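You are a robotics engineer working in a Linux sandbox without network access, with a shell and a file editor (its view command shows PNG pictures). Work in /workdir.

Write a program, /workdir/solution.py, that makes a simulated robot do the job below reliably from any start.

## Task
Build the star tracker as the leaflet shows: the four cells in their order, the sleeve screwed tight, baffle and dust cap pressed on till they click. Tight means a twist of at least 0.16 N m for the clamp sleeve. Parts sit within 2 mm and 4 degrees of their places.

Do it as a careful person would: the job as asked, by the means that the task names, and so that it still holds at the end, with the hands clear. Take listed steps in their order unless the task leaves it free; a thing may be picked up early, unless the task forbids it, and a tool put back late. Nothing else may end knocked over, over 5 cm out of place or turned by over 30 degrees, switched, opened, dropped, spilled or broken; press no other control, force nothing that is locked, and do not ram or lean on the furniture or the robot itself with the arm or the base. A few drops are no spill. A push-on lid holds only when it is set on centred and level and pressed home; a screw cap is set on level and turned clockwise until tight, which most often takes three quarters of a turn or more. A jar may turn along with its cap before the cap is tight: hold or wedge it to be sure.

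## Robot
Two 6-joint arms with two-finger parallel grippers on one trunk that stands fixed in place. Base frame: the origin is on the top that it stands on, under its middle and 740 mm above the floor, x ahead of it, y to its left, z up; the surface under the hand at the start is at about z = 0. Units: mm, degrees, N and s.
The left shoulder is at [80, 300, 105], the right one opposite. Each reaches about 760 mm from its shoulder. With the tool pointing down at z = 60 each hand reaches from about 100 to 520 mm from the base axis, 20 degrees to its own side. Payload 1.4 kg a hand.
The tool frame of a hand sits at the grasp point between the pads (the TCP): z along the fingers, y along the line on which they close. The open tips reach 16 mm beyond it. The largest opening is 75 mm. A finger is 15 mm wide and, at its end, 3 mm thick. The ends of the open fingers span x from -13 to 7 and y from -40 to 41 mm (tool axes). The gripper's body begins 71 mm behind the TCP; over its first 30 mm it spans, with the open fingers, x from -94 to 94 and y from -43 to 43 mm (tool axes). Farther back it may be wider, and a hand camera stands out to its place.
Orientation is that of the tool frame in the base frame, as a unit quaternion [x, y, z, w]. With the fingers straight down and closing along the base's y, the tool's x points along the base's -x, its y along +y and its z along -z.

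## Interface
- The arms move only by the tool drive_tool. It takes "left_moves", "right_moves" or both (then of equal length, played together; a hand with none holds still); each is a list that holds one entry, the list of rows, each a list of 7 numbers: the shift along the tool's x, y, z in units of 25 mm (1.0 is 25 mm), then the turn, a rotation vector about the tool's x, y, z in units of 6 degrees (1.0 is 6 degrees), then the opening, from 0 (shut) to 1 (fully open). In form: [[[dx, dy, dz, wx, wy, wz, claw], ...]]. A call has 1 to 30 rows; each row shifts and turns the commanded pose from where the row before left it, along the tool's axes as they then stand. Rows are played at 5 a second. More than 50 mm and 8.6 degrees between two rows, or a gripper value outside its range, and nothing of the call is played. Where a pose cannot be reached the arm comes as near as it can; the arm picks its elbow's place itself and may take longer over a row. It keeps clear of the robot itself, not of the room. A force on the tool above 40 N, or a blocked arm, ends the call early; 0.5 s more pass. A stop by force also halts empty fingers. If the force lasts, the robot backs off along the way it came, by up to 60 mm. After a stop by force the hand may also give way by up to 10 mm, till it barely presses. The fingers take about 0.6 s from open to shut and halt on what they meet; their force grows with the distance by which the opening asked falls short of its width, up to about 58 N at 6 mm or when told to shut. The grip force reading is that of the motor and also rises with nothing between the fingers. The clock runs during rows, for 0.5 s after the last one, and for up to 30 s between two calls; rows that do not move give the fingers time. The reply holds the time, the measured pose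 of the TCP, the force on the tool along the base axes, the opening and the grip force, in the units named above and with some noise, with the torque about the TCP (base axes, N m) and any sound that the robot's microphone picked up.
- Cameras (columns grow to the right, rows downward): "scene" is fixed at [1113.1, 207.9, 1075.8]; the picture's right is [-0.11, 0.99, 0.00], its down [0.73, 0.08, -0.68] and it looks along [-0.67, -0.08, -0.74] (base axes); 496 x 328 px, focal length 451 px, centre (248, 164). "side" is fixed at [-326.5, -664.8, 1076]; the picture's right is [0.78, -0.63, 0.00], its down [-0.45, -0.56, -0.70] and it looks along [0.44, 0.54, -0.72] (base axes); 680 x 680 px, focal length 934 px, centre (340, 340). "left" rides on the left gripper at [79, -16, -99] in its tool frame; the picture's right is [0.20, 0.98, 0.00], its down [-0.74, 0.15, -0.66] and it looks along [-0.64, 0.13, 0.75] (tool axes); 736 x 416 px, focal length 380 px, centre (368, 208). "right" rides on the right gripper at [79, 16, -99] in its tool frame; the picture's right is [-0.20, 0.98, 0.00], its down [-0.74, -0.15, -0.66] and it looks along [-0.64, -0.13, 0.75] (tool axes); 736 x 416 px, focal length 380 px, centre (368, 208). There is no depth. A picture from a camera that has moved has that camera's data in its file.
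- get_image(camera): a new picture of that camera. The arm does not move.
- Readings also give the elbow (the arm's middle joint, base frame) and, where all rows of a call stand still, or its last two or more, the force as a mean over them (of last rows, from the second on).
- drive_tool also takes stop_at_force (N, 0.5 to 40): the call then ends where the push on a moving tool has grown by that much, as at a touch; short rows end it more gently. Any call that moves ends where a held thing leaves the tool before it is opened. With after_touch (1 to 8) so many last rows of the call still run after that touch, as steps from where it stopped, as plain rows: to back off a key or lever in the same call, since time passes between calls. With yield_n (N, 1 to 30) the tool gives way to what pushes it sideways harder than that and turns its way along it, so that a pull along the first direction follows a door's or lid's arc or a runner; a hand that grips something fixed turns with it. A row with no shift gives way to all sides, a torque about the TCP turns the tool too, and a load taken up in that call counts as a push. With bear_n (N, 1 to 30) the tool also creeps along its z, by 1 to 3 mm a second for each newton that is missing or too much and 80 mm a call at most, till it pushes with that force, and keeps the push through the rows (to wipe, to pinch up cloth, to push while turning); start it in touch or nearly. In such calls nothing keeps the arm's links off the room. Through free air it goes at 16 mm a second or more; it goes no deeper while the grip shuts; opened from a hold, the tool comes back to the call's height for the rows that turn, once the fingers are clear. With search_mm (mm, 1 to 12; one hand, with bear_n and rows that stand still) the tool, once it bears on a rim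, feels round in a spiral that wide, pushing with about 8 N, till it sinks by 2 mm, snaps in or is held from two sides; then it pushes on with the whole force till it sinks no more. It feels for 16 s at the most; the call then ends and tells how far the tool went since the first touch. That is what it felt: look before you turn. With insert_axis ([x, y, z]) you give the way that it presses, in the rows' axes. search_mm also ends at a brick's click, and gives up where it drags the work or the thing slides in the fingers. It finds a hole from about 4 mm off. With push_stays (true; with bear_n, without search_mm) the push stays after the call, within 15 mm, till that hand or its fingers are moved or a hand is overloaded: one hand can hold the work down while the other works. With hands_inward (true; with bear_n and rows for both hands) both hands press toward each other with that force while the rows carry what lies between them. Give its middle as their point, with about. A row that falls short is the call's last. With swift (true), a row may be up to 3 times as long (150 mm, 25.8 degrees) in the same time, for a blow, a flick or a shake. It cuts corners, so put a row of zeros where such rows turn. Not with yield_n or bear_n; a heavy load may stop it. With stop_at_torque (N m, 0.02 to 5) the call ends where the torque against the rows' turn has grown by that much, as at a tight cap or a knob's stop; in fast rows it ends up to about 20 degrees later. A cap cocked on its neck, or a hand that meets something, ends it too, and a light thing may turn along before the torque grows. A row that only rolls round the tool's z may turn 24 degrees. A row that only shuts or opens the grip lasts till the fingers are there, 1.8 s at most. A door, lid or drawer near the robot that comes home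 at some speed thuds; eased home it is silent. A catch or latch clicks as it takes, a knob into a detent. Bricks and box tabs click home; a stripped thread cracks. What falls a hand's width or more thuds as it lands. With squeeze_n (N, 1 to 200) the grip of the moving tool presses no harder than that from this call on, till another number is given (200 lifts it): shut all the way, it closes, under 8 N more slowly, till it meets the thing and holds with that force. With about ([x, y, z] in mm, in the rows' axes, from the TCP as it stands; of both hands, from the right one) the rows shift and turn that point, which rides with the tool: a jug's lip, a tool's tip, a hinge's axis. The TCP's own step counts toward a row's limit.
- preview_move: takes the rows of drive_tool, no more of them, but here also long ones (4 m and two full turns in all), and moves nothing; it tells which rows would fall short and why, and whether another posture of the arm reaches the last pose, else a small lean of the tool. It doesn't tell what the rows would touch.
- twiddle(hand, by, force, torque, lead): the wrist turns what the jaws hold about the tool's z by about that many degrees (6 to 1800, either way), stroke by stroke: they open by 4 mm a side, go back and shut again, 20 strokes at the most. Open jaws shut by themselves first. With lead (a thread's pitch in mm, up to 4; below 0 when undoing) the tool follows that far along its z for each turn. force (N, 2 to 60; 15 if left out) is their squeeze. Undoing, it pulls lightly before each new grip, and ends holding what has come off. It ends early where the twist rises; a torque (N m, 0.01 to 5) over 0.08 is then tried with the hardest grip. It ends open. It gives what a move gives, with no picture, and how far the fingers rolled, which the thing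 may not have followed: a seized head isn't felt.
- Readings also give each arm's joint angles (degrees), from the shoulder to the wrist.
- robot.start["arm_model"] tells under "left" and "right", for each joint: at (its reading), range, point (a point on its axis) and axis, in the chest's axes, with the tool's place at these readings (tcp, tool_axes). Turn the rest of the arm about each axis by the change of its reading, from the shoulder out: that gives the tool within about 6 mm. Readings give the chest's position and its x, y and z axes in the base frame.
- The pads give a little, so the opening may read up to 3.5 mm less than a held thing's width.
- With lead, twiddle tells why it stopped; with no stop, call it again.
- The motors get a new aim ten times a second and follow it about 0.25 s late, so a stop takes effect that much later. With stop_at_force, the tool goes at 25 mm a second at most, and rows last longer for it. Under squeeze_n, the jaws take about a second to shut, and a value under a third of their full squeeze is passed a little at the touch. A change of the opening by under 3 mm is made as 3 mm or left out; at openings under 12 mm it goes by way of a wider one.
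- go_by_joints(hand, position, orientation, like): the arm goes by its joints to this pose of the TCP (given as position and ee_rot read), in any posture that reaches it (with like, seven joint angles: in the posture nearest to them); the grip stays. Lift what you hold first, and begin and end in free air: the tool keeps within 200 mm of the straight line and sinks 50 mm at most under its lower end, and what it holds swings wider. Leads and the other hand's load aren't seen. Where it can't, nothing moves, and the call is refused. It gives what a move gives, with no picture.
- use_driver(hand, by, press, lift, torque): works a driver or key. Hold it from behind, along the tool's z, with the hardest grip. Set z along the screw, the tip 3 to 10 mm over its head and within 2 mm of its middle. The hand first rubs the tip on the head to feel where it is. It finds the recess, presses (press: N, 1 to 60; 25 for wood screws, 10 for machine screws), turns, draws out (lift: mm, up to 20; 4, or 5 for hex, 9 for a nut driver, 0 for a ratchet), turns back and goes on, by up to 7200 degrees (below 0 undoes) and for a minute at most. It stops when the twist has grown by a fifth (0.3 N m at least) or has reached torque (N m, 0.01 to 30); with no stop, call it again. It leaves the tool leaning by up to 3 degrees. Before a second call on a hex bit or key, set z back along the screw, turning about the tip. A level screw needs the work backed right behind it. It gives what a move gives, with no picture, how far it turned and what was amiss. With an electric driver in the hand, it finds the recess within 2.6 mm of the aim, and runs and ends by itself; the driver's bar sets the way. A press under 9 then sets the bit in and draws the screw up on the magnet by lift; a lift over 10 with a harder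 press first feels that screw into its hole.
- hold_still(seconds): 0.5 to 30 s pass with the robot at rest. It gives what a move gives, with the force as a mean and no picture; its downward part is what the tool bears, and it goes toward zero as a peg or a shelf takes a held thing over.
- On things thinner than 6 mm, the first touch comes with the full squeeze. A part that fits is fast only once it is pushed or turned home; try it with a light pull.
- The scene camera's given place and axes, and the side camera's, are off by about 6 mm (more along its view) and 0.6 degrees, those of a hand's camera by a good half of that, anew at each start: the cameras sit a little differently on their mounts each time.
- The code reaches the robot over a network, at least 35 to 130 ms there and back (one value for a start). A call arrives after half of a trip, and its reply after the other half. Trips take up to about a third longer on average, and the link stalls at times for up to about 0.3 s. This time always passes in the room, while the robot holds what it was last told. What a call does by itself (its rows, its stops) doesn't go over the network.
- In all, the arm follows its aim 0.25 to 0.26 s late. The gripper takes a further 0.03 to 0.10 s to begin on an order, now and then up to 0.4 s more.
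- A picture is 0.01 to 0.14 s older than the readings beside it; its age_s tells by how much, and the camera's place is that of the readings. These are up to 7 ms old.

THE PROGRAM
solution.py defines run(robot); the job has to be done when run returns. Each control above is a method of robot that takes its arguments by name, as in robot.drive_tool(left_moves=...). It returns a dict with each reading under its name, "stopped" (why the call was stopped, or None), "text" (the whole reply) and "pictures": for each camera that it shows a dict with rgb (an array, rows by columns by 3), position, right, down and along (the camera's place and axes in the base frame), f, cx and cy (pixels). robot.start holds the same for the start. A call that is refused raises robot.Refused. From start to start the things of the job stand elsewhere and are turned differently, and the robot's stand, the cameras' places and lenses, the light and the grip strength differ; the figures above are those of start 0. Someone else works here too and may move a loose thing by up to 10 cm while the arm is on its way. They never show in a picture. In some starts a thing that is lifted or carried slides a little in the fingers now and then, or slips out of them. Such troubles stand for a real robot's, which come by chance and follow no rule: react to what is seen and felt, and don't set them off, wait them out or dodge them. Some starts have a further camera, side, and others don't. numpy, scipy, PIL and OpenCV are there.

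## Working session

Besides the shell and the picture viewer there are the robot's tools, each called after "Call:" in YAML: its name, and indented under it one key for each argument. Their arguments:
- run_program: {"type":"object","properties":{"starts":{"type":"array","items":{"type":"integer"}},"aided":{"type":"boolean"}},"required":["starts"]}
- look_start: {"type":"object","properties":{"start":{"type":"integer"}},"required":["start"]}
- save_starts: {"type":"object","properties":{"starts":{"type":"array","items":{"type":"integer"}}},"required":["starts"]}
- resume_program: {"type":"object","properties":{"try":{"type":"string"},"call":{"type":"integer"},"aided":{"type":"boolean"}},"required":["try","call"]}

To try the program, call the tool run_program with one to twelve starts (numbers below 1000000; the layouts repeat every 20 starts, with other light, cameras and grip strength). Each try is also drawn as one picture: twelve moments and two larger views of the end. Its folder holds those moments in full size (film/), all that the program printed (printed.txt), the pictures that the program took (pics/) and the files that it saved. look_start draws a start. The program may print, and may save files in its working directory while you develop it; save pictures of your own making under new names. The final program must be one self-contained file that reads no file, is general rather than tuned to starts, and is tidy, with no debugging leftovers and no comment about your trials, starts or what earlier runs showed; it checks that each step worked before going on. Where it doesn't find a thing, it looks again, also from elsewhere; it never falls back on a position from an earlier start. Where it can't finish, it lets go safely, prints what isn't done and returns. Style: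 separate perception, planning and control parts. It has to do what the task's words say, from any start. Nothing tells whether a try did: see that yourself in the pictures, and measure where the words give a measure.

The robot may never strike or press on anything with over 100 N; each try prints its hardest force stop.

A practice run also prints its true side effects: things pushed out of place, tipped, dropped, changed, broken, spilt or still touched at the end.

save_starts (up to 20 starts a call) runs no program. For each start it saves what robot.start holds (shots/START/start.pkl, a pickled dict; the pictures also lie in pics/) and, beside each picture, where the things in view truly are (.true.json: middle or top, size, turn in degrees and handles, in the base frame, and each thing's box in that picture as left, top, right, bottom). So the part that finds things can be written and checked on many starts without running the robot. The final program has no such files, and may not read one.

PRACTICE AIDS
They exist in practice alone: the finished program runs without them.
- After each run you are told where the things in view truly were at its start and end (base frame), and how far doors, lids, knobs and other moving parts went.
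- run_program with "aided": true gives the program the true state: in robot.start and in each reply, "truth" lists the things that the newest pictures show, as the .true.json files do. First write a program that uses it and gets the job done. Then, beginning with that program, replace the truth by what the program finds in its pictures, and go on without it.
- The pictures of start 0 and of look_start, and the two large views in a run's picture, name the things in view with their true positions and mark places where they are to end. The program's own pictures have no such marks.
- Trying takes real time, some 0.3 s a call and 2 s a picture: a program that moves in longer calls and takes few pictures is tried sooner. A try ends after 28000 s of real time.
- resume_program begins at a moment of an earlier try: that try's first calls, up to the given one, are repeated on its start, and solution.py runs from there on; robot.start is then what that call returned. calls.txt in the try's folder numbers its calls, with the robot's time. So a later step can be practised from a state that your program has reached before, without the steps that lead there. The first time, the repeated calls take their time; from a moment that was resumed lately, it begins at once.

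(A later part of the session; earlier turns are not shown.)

View /workdir/dev/v/a.png

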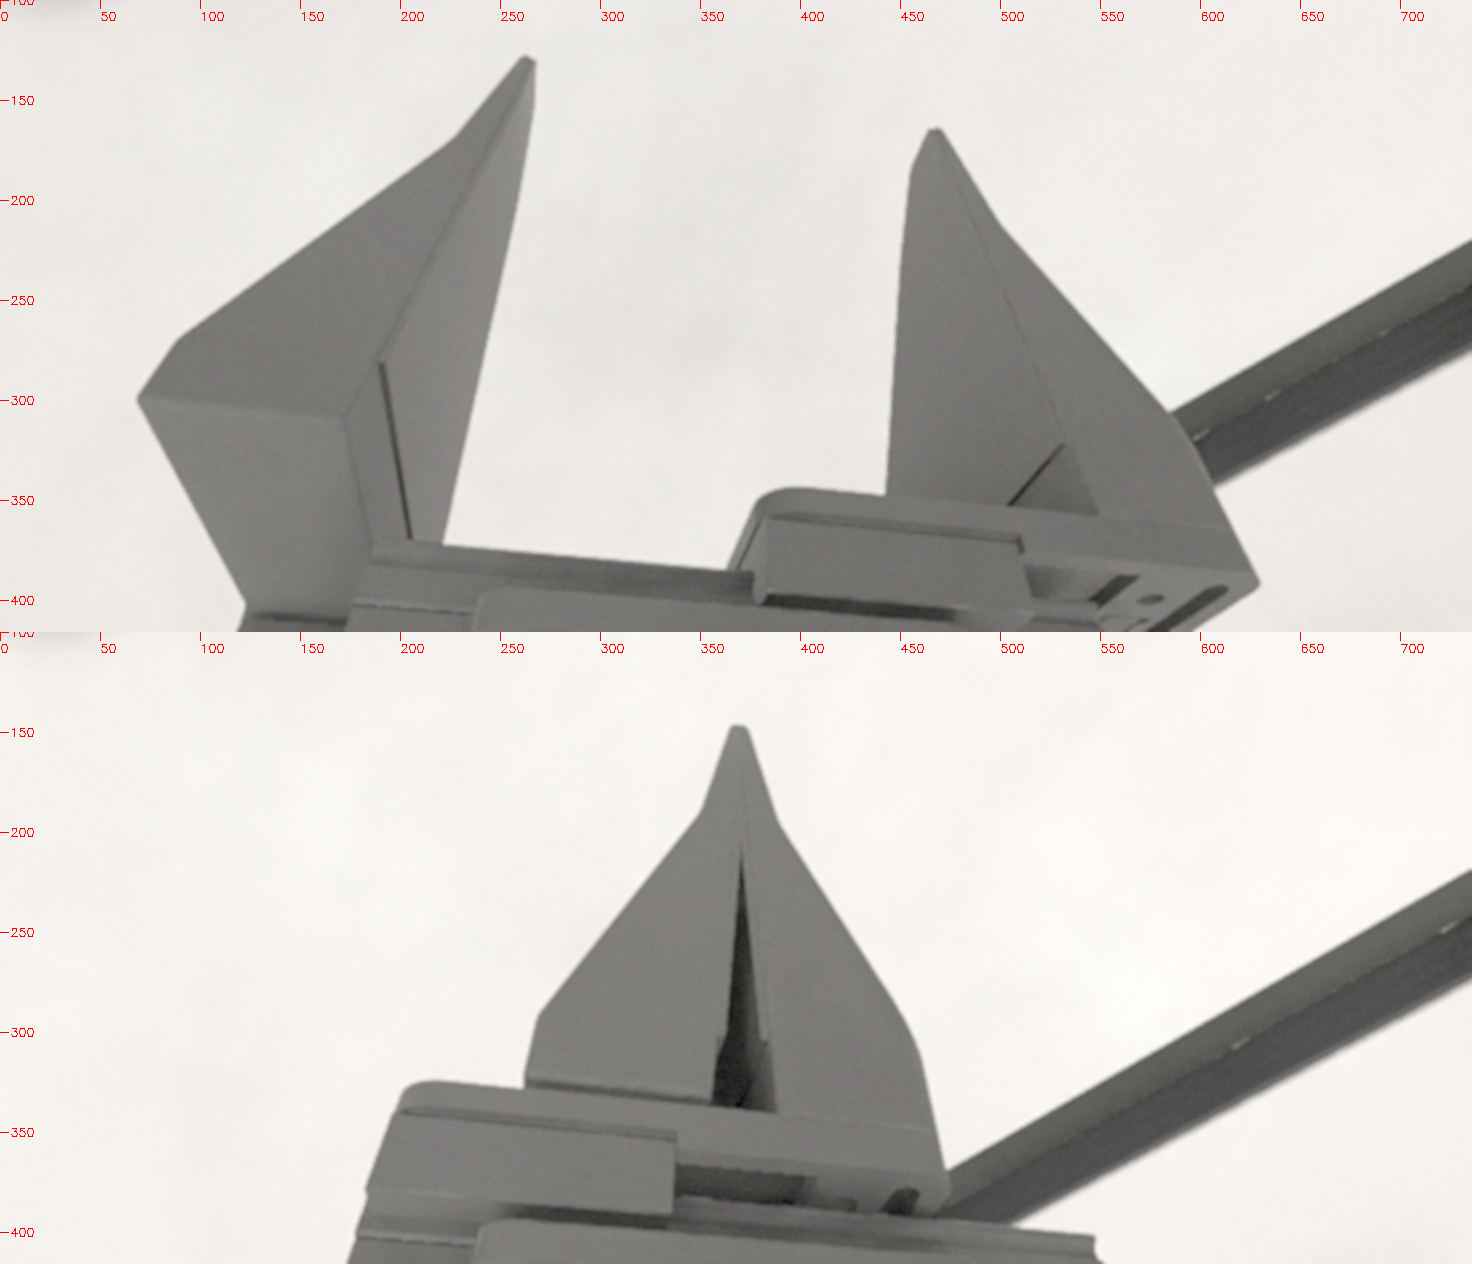

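```bash
cd /workdir && ls && ls dev src && cat src/p0_head.py
```

```text
dev
pics
runs
shots
solution.py
src
start0
dev:
__pycache__
ba.py
ba8.pkl
cal8.pkl
exp_cells.py
fit.py
geo.py
kin.py
layouts.pkl
leaf.py
lib.py
mont.py
ov.py
plot.py
proto.py
t1.py
t10.py
t11.py
t12.py
t13.py
t14.py
t2.py
t3.py
t4.py
t5.py
t6.py
t7.py
t8.py
t9.py
v

src:
__pycache__
p0_head.py
"""Builds the star tracker on its jig.

The file has five parts: geometry and arm model, models of the things, perception, planning,
and control with the task on top. Lengths are in mm, angles in degrees, forces in N.
"""
import cv2
import numpy as np
from scipy.spatial.transform import Rotation

inv = np.linalg.inv
norm = np.linalg.norm


class Trouble(Exception):
    """A step did not work; the caller may look again and repeat it."""


# ======================================================================================
# Geometry and arm model
# ======================================================================================

UP = np.array([0.0, 0.0, 1.0])
TOOL_DOWN = np.diag([-1.0, 1.0, -1.0])


def turn(axis, degrees):
    """Rotation about the axis 0, 1 or 2; takes arrays of angles too."""
    a = np.radians(np.asarray(degrees, float))
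    i, j = (axis + 1) % 3, (axis + 2) % 3
    R = np.zeros(a.shape + (3, 3))
    R[..., axis, axis] = 1
    R[..., i, i] = R[..., j, j] = np.cos(a)
    R[..., j, i] = np.sin(a)
    R[..., i, j] = -np.sin(a)
    return R


def pose(R=np.eye(3), p=(0, 0, 0)):
    R, p = np.asarray(R, float), np.asarray(p, float)
    T = np.zeros(np.broadcast_shapes(R.shape[:-2], p.shape[:-1]) + (4, 4))
    T[..., :3, :3], T[..., :3, 3], T[..., 3, 3] = R, p, 1
    return T


def apply(T, points):
    return points @ T[:3, :3].T + T[:3, 3]


def shifted(T, by):
    return pose(T[..., :3, :3], T[..., :3, 3] + by)


def from_twist(x):
    """Pose from a shift and a rotation vector."""
    return pose(Rotation.from_rotvec(np.array(x[3:], float), degrees=True).as_matrix(), x[:3])


def to_twist(T):
    turned = Rotation.from_matrix(T[..., :3, :3]).as_rotvec(degrees=True)
    return np.concatenate([T[..., :3, 3], turned], -1)


def between(A, B, step=10.0):
    """Poses along the straight line from A to B, without A."""
    x = to_twist(inv(A) @ B)
    n = int(max(1, np.ceil(norm(x[:3]) / step), np.ceil(norm(x[3:]) * 3 / step)))
    return np.array([A @ from_twist(x * i / n) for i in range(1, n + 1)])


def tool_pose(p, heading, tilt=0.0):
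    """Fingers down, closing level; a positive tilt points them toward the heading."""
    return pose(turn(2, heading) @ turn(1, -np.asarray(tilt, float)) @ TOOL_DOWN, p)


def bearing(v):
    return np.degrees(np.arctan2(v[..., 1], v[..., 0]))


def angle_between(a, b):
    return np.degrees(np.arctan2(norm(np.cross(a, b)), np.dot(a, b)))


def upright_turn(axis, to=UP):
    """The least rotation that brings the axis onto `to`."""
    w = np.cross(axis, to)
    return from_twist(np.r_[0, 0, 0, w / max(norm(w), 1e-9) * angle_between(axis, to)])[:3, :3]


class Kinematics:
    """One arm. Its joints are: bearing, shoulder, elbow, wrist pitch, wrist yaw and roll."""

    LIMITS = np.array([[-145, 145], [-88, 118], [2, 175], [-88, 88], [-88, 88], [-118, 118]], float)

    def __init__(self, model, chest):
        point = np.array(model["point"]) + chest
        at = model["at"]
        self.foot = np.r_[point[0, :2], 0.0]
        self.shoulder = np.array([norm(point[1, :2] - point[0, :2]), 0, point[1, 2]])
        self.upper = norm(point[3] - point[1])
        fore = point[4] - point[3]
        self.fore = norm(fore)
        self.fore_bend = angle_between(fore, UP) - at[1] - at[3]
        yaw_axis = np.array(model["axis"][5])
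        self.wrist = norm(np.cross(point[4] - point[5], yaw_axis))
        centre = point[5] + yaw_axis * (yaw_axis @ (point[4] - point[5]))
        self.hand = np.array(model["tool_axes"]) @ (np.array(model["tcp"]) + chest - centre) * [1, 0, 1]

    def chain(self, q):
        """The places of shoulder, elbow, pitch joint and yaw joint, and the tool's pose."""
        q = np.asarray(q, float)
        plane = turn(2, q[..., 0])
        pitch = q[..., 1] + q[..., 2] + q[..., 3]
        places = [self.foot + plane @ self.shoulder]
        for length, lean in ((self.upper, q[..., 1]),
                             (self.fore, q[..., 1] + q[..., 2] + self.fore_bend),
                             (self.wrist, pitch)):
            places.append(places[-1] + length * (plane @ turn(1, lean))[..., 2])
        R = plane @ turn(1, pitch - 180) @ turn(0, q[..., 4]) @ TOOL_DOWN @ turn(2, q[..., 5])
        return places, pose(R, places[-1] + R @ self.hand)

    def forward(self, q):
        return self.chain(q)[1]

    def inverse(self, T):
        """Joints for tool poses, whatever their limits; NaN where out of reach."""
        centre = T[..., :3, 3] - T[..., :3, :3] @ self.hand - self.foot
        azimuth = bearing(centre)
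        R = turn(2, -azimuth) @ T[..., :3, :3]
        yaw = np.degrees(np.arcsin(np.clip(R[..., 1, 2], -1, 1)))
        pitch = np.degrees(np.arctan2(R[..., 0, 2], R[..., 2, 2])) % 360
        rest = np.swapaxes(turn(1, pitch - 180) @ turn(0, yaw) @ TOOL_DOWN, -1, -2) @ R
        out = norm(centre[..., :2], axis=-1) - self.shoulder[0] - self.wrist * np.sin(np.radians(pitch))
        high = centre[..., 2] - self.shoulder[2] - self.wrist * np.cos(np.radians(pitch))
        with np.errstate(invalid="ignore"):
            bend = np.arccos((out ** 2 + high ** 2 - self.upper ** 2 - self.fore ** 2)
                             / (2 * self.upper * self.fore))
        lean = np.degrees(np.arctan2(out, high) - np.arctan2(self.fore * np.sin(bend),
                                                             self.upper + self.fore * np.cos(bend)))
        elbow = np.degrees(bend) - self.fore_bend
        return np.stack([azimuth, lean, elbow, pitch - lean - elbow, yaw, bearing(rest[..., 0])], -1)

    def jacobian(self, q):
        """Shift (mm) and turn (degrees) of the tool in the base frame for a degree of each joint."""
        T, moved = self.forward(q), self.forward(q + 0.01 * np.eye(6))
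        return to_twist(pose(moved[:, :3, :3] @ T[:3, :3].T, moved[:, :3, 3] - T[:3, 3])).T / 0.01

    def margin(self, q):
        """Degrees left to the nearest end of a joint; very low where out of reach."""
        left = np.minimum(q - self.LIMITS[:, 0], self.LIMITS[:, 1] - q).min(-1)
        return np.nan_to_num(left, nan=-999.0)
```

```bash
cd /workdir && cat dev/proto.py && cat dev/lib.py dev/mont.py
```

```text
import sys,pickle;sys.path[:0]=['/workdir/dev','/workdir/src']
from p0_head import *
from lib import Log
np.set_printoptions(suppress=True,linewidth=170,precision=1)
ST=pickle.load(open('/workdir/shots/8/start.pkl','rb'));CAL=pickle.load(open('/workdir/dev/cal8.pkl','rb'))
FR=np.array([.4,1.2,1.1,1.3,1.15,.85])
class Arm:
    def __init__(s,R,side):
        s.R=R;s.side=side;s.kin=Kinematics(ST['arm_model'][side],np.array([0,0,105.]));sg=1 if side=='left' else -1
        s.off=CAL[side][0][:6]*[-sg,1,1,1,sg,-sg];s.X=from_twist(CAL[side][0][6:])@CAL[side][1]
        s.cmd=s.q();s.lag={1:FR.copy(),-1:-FR.copy()};s.claw=1.;s.dir=np.zeros(6)
    def q(s):
        r=s.R.last;T=pose(Rotation.from_quat(r[s.side+'_ee_rot']).as_matrix(),r[s.side+'_position']);sg=1 if s.side=='left' else -1
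        q=(np.array(r[s.side+'_joint angles'])[[0,1,3,4,5,6]]-[0,0,0,0,90,0])*[-sg,1,1,1,sg,-sg];F=s.kin.forward(q)
        e=to_twist(pose(T[:3,:3]@F[:3,:3].T,T[:3,3]-F[:3,3]));w=1/np.array([.1,.1,.1,.12,.12,.12])
        return q+np.linalg.lstsq(np.vstack([s.kin.jacobian(q)*w[:,None],np.eye(6)/.07]),np.r_[e*w,np.zeros(6)],rcond=None)[0]
    def T(s): return s.kin.forward(s.q()+s.off)
    def send(s,qs,**k):
        rows=[]
        for q in qs:
            for n in range(1,400):
                Ts=s.kin.forward(np.linspace(s.cmd,q,n+1));d=to_twist(inv(Ts[:-1])@Ts[1:])
                if norm(d[:,:3],axis=1).max()<42 and norm(d[:,3:],axis=1).max()<8:break
            rows+=[[*map(float,x[:3]/25),*map(float,x[3:]/6),float(s.claw)] for x in d];s.cmd=q
        for i in range(0,len(rows),30):
            r=s.R.drive_tool(**{s.side+'_moves':[rows[i:i+30]]},**k)
            if r['stopped']:print('STOP',r['stopped'],s.R.tag);s.cmd=s.q();s.dir[:]=0;return r
            if 'sound' in r['text'] or 'click' in r['text']:print([l for l in r['text'].split('\n') if 'sound' in l or 'click' in l])
        return r
    def learn(s,q0,sg):
        q=s.q();s.dir=np.where(sg!=0,sg,s.dir)
        for d in(1,-1): s.lag[d]=np.where((sg==d)&((q-q0)*d>.2),np.clip(s.cmd-q,d*FR-1.5,d*FR+1.5),s.lag[d])
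    def follow(s,qs,learn=True,rest=2,**k):
        q0=at=s.q();lag=s.cmd-at;sg=np.zeros(6);out=[];tol=.2
        for q in qs:
            mv=np.abs(q-at)>tol;sg=np.where(mv,np.sign(q-at),sg);at=np.where(mv,q,at);lag=np.where(sg>0,s.lag[1],np.where(sg<0,s.lag[-1],lag));out.append(at+lag)
        if s.kin.margin(np.array(out)).min()<0: print('LIMIT',s.R.tag,np.array(out)[s.kin.margin(np.array(out)).argmin()])
        r=s.send(out+[out[-1]]*rest,**k)
        if learn and not r['stopped']: s.learn(q0,sg)
        else: s.dir=np.where(sg!=0,sg,s.dir)
        return r
    def nudge(s,dq,learn=True):
        q0=s.q();sg=np.sign(dq);lag=np.where(sg>0,s.lag[1],s.lag[-1]);now=s.cmd-q0
        c=np.where(sg==0,s.cmd,np.where(sg==s.dir,s.cmd+dq,q0+dq+now+.9*(lag-now)))
        r=s.send([c]*3)
        if learn and not r['stopped']: s.learn(q0,sg)
        else: s.dir=np.where(sg!=0,sg,s.dir)
    def err(s,T,G=np.eye(4)):
        A=s.T()@G;B=T@G;return to_twist(pose(B[:3,:3]@A[:3,:3].T,B[:3,3]-A[:3,3]))
    def fine(s,T,tol=(.5,.5,1.2,1.,1.,3),n=8,G=np.eye(4),dbg=False):
        w=1/np.array(tol)
        for i in range(n):
            e=s.err(T,G)*w
            if dbg:print('   e',e/w,s.dir)
            if max(norm(e[:2]),abs(e[2]),norm(e[3:5]),abs(e[5]))<1:break
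            Jm=s.kin.jacobian(s.q()+s.off);Jm[:3]+=np.cross(np.radians(Jm[3:].T),s.T()[:3,:3]@G[:3,3]).T;Jm*=w[:,None];best=None
            for m in range(1,64):
                u=np.array([m>>j&1 for j in range(6)],bool);dq=np.zeros(6);dq[u]=np.linalg.lstsq(Jm[:,u],e,rcond=None)[0]
                sig=np.where(np.sign(dq)==s.dir,.08,.16)*u;c=norm(e-Jm@dq)**2+((sig*norm(Jm,axis=0))**2).sum()
                if best is None or c<best[0]:best=(c,dq)
            if dbg:print('      dq',best[1].round(2).tolist())
            s.nudge(best[1])
        return i,s.err(T,G)
    def lower(s,mm):
        dq=np.zeros(6);dq[1]=-mm/s.kin.jacobian(s.q())[2,1];s.nudge(dq,False)
    def joint(s,T,**k): return s.follow([s.kin.inverse(T)-s.off],**k)
    def line(s,T,step=10,**k): return s.follow(s.kin.inverse(between(s.T(),T,step))-s.off,**k)
    def settle(s,T,n=4,tol=.6):
        for i in range(n):
            e=to_twist(inv(T)@s.T())
            if norm(e[:3])<tol and norm(e[3:])<.5:break
            s.joint(T)
        return to_twist(inv(T)@s.T())
    def grip(s,c,**k): s.claw=c;s.send([s.cmd],**k);return s.send([s.cmd]*2)
    def pic(s,tag=None):
        if tag is not None:s.R.tag=tag
        return s.R.get_image(camera=s.side)['pictures'][s.side]
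    def az(s,p): return float(bearing(np.array(p,float)-s.kin.foot))
    def park(s): s.joint(tool_pose(s.kin.foot+[200,0,165],0,8))
    def state(s,name=None):
        r=s.R.last;o=f"{s.R.tag} {s.side} p{s.T()[:3,3]} F{r[s.side+'_ft_force']} M{r[s.side+'_moment']} gap {r[s.side+'_finger_gap']} gf {r[s.side+'_gripper_force']}"
        if name: t=truth(s.R,name);o+=f" | {t['centre']} tilt {t['tilt']} yaw {t['yaw']} z{t['foot_top_z']}"
        print(o)
def truth(R,name): return [t for t in R.log[-1][2]['truth'] if name in t['name']][0]

def resume(robot,chain):
    """chain: [(run,call),...] from the first run on; rebuilds the commanded poses"""
    import glob
    R=Log(robot);arms={s:Arm(R,s) for s in('left','right')};T={}
    for run,call in chain:
        log=pickle.load(open(glob.glob(f'/workdir/runs/{run}*/log.pkl')[0],'rb'))
        for s in arms:
            meas=lambda r:pose(Rotation.from_quat(r[s+'_ee_rot']).as_matrix(),r[s+'_position'])
            if s not in T:T[s]=meas(log[0][2])
            for n,k,r in log[1:call+1]:
                if n=='drive_tool' and s+'_moves' in k:
                    for x in k[s+'_moves'][0]: T[s]=T[s]@from_twist(np.array(x[:6])*[25,25,25,6,6,6]);arms[s].claw=x[6]
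                    if r['stopped'] or 'bear_n' in k:T[s]=meas(r)
                if n=='twiddle' and k['hand']==s:T[s]=meas(r)
    for s in arms: arms[s].cmd=arms[s].kin.inverse(T[s])
    return R,arms['left'],arms['right']
def look(A,target,heading,elev,dist):
    """camera `dist` from the target, looking down by elev"""
    T=tool_pose([0,0,0],heading,49-elev);C=T@A.X;d=C[:3,2]*.97-C[:3,1]*.25
    return shifted(T,np.array(target,float)-d*dist-C[:3,3])
def resync(A,T=None):
    T=A.kin.forward(A.q()) if T is None else T
    r=A.R.go_by_joints(hand=A.side,position=T[:3,3].tolist(),orientation=Rotation.from_matrix(T[:3,:3]).as_quat().tolist());A.cmd=A.kin.inverse(T);A.dir[:]=0
    print('resync',(A.cmd-A.q()).round(2).tolist(),r['t'],r['stopped'],r['text'].split('\n')[17:-2])
def extra(r): return [l for l in r['text'].split('\n') if not l.startswith(('t:','left_','right_','chest','stops so'))]
KP=np.array([80,80,80,10,10,10.])
def bias(A,F):
    J=A.kin.jacobian(A.q());return np.degrees(J[:3].T@np.array(F,float)*180/np.pi/1000/KP)
import sys,pickle,numpy as np
sys.path.insert(0,'/workdir/dev')
from kin import *
DOWN=np.diag([-1.,1,-1])
def Rz(d): return rotv([0,0,np.radians(d)])
def Ry(d): return rotv([0,np.radians(d),0])
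def Rx(d): return rotv([np.radians(d),0,0])
def tool(p,az=0,tilt=0,roll=0): return pose(Rz(az)@Ry(-tilt)@DOWN@Rz(roll),p)
class Log:
    """wraps robot, logs all calls"""
    def __init__(s,robot):
        s._r=robot;s.start=robot.start;s.Refused=robot.Refused;s.log=[('start',{},robot.start)];s.last=robot.start;s.tag=None
    def __getattr__(s,n):
        f=getattr(s._r,n)
        def g(**k):
            r=f(**k);r['tag']=s.tag;s.log.append((n,k,r))
            if 'left_position' in r:s.last=r
            return r
        return g
    def save(s): pickle.dump(s.log,open('log.pkl','wb'))
class Arm:
    def __init__(s,robot,side):
        s.r=robot;s.side=side;s.kin=Kin(robot.start['arm_model'][side]) if 'arm_model' in robot.start else Kin(pickle.load(open('/workdir/shots/8/start.pkl','rb'))['arm_model'][side]);s.claw=1.
        s.cmd=s.meas();s.base=np.array([60,300 if side=='left' else -300,0.])
    def meas(s): r=s.r.last;return pose(Rot.from_quat(r[s.side+'_ee_rot']).as_matrix(),r[s.side+'_position'])
    def q(s): return np.array(s.r.last[s.side+'_joint angles'])[J]
    def az(s,p): return np.degrees(np.arctan2(p[1]-s.base[1],p[0]-s.base[0]))
    def rows(s,Ts):
        out=[]
        for T in Ts:
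            D=np.linalg.inv(s.cmd)@T
            out.append([*(D[:3,3]/25),*(np.degrees(Rot.from_matrix(D[:3,:3]).as_rotvec())/6),s.claw]);s.cmd=T
        return [[float(x) for x in r] for r in out]
    def play(s,Ts,**k):
        for i in range(0,len(Ts),30): r=s.r.drive_tool(**{s.side+'_moves':[s.rows(Ts[i:i+30])]},**k)
        return r
    def line(s,T,mm=30,deg=7,**k):
        A=s.cmd;w=Rot.from_matrix(A[:3,:3].T@T[:3,:3]).as_rotvec();d=T[:3,3]-A[:3,3]
        n=int(max(1,np.ceil(np.linalg.norm(d)/mm),np.ceil(np.degrees(np.linalg.norm(w))/deg)))
        return s.play([pose(A[:3,:3]@rotv(w*i/n),A[:3,3]+d*i/n) for i in range(1,n+1)],**k)
    def joint(s,T):
        q0,_=s.kin.ik(s.cmd,s.q());q1,e=s.kin.ik(T,q0)
        if e>0.5: print('unreach',T[:3,3],e)
        for n in range(1,200):
            Ts=[s.cmd]+[s.kin.fk(q0+(q1-q0)*i/n) for i in range(1,n+1)]
            if all(np.linalg.norm(a[:3,3]-b[:3,3])<35 and Rot.from_matrix(a[:3,:3].T@b[:3,:3]).magnitude()<np.radians(8) for a,b in zip(Ts,Ts[1:])):break
        return s.play(Ts[1:])
    def hold(s,n=1,**k): return s.play([s.cmd]*n,**k)
    def grip(s,c,n=1,**k): s.claw=c;return s.hold(n,**k)
    def pic(s): return s.r.get_image(camera=s.side)['pictures'][s.side]
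    def err(s):
        D=np.linalg.inv(s.cmd)@s.meas()
        return (s.meas()[:3,3]-s.cmd[:3,3]).round(1),np.degrees(Rot.from_matrix(D[:3,:3]).as_rotvec()).round(1)
import sys,pickle,numpy as np,cv2
from PIL import Image
def pics(run):
    log=pickle.load(open(f'/workdir/runs/{run}/log.pkl','rb'));out=[];last=None
    for i,(n,k,r) in enumerate(log):
        if 'left_position' in r:last=r
        if n=='get_image':
            for c,p in r['pictures'].items(): out.append(dict(p,cam=c,read=last,truth=r.get('truth'),tag=r.get('tag'),i=i))
    return out
def mont(ims,cols,scale=1,fn='/workdir/dev/v/a.png',labels=None):
    h=int(max(i.shape[0] for i in ims)*scale);w=int(max(i.shape[1] for i in ims)*scale)
    o=np.zeros((h*((len(ims)+cols-1)//cols),w*cols,3),np.uint8)
    for i,im in enumerate(ims):
        im=cv2.resize(im,None,fx=scale,fy=scale,interpolation=cv2.INTER_AREA if scale<1 else cv2.INTER_CUBIC)[:h,:w].copy()
        if labels: cv2.putText(im,str(labels[i]),(3,12),0,0.45,(255,255,0),1)
        o[i//cols*h:i//cols*h+im.shape[0],i%cols*w:i%cols*w+im.shape[1]]=im
    Image.fromarray(o).save(fn)
if __name__=='__main__':
    import glob
    run=glob.glob(f'/workdir/runs/{sys.argv[1]}*')[0].split('/')[-1]
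    P=pics(run);idx=eval(sys.argv[2]) if sys.argv[2]!='all' else range(len(P));idx=[i for i in idx if i<len(P)]
    mont([P[i]['rgb'] for i in idx],int(sys.argv[3]),float(sys.argv[4]),labels=[f"{i} {P[i]['tag']}" for i in idx])
```

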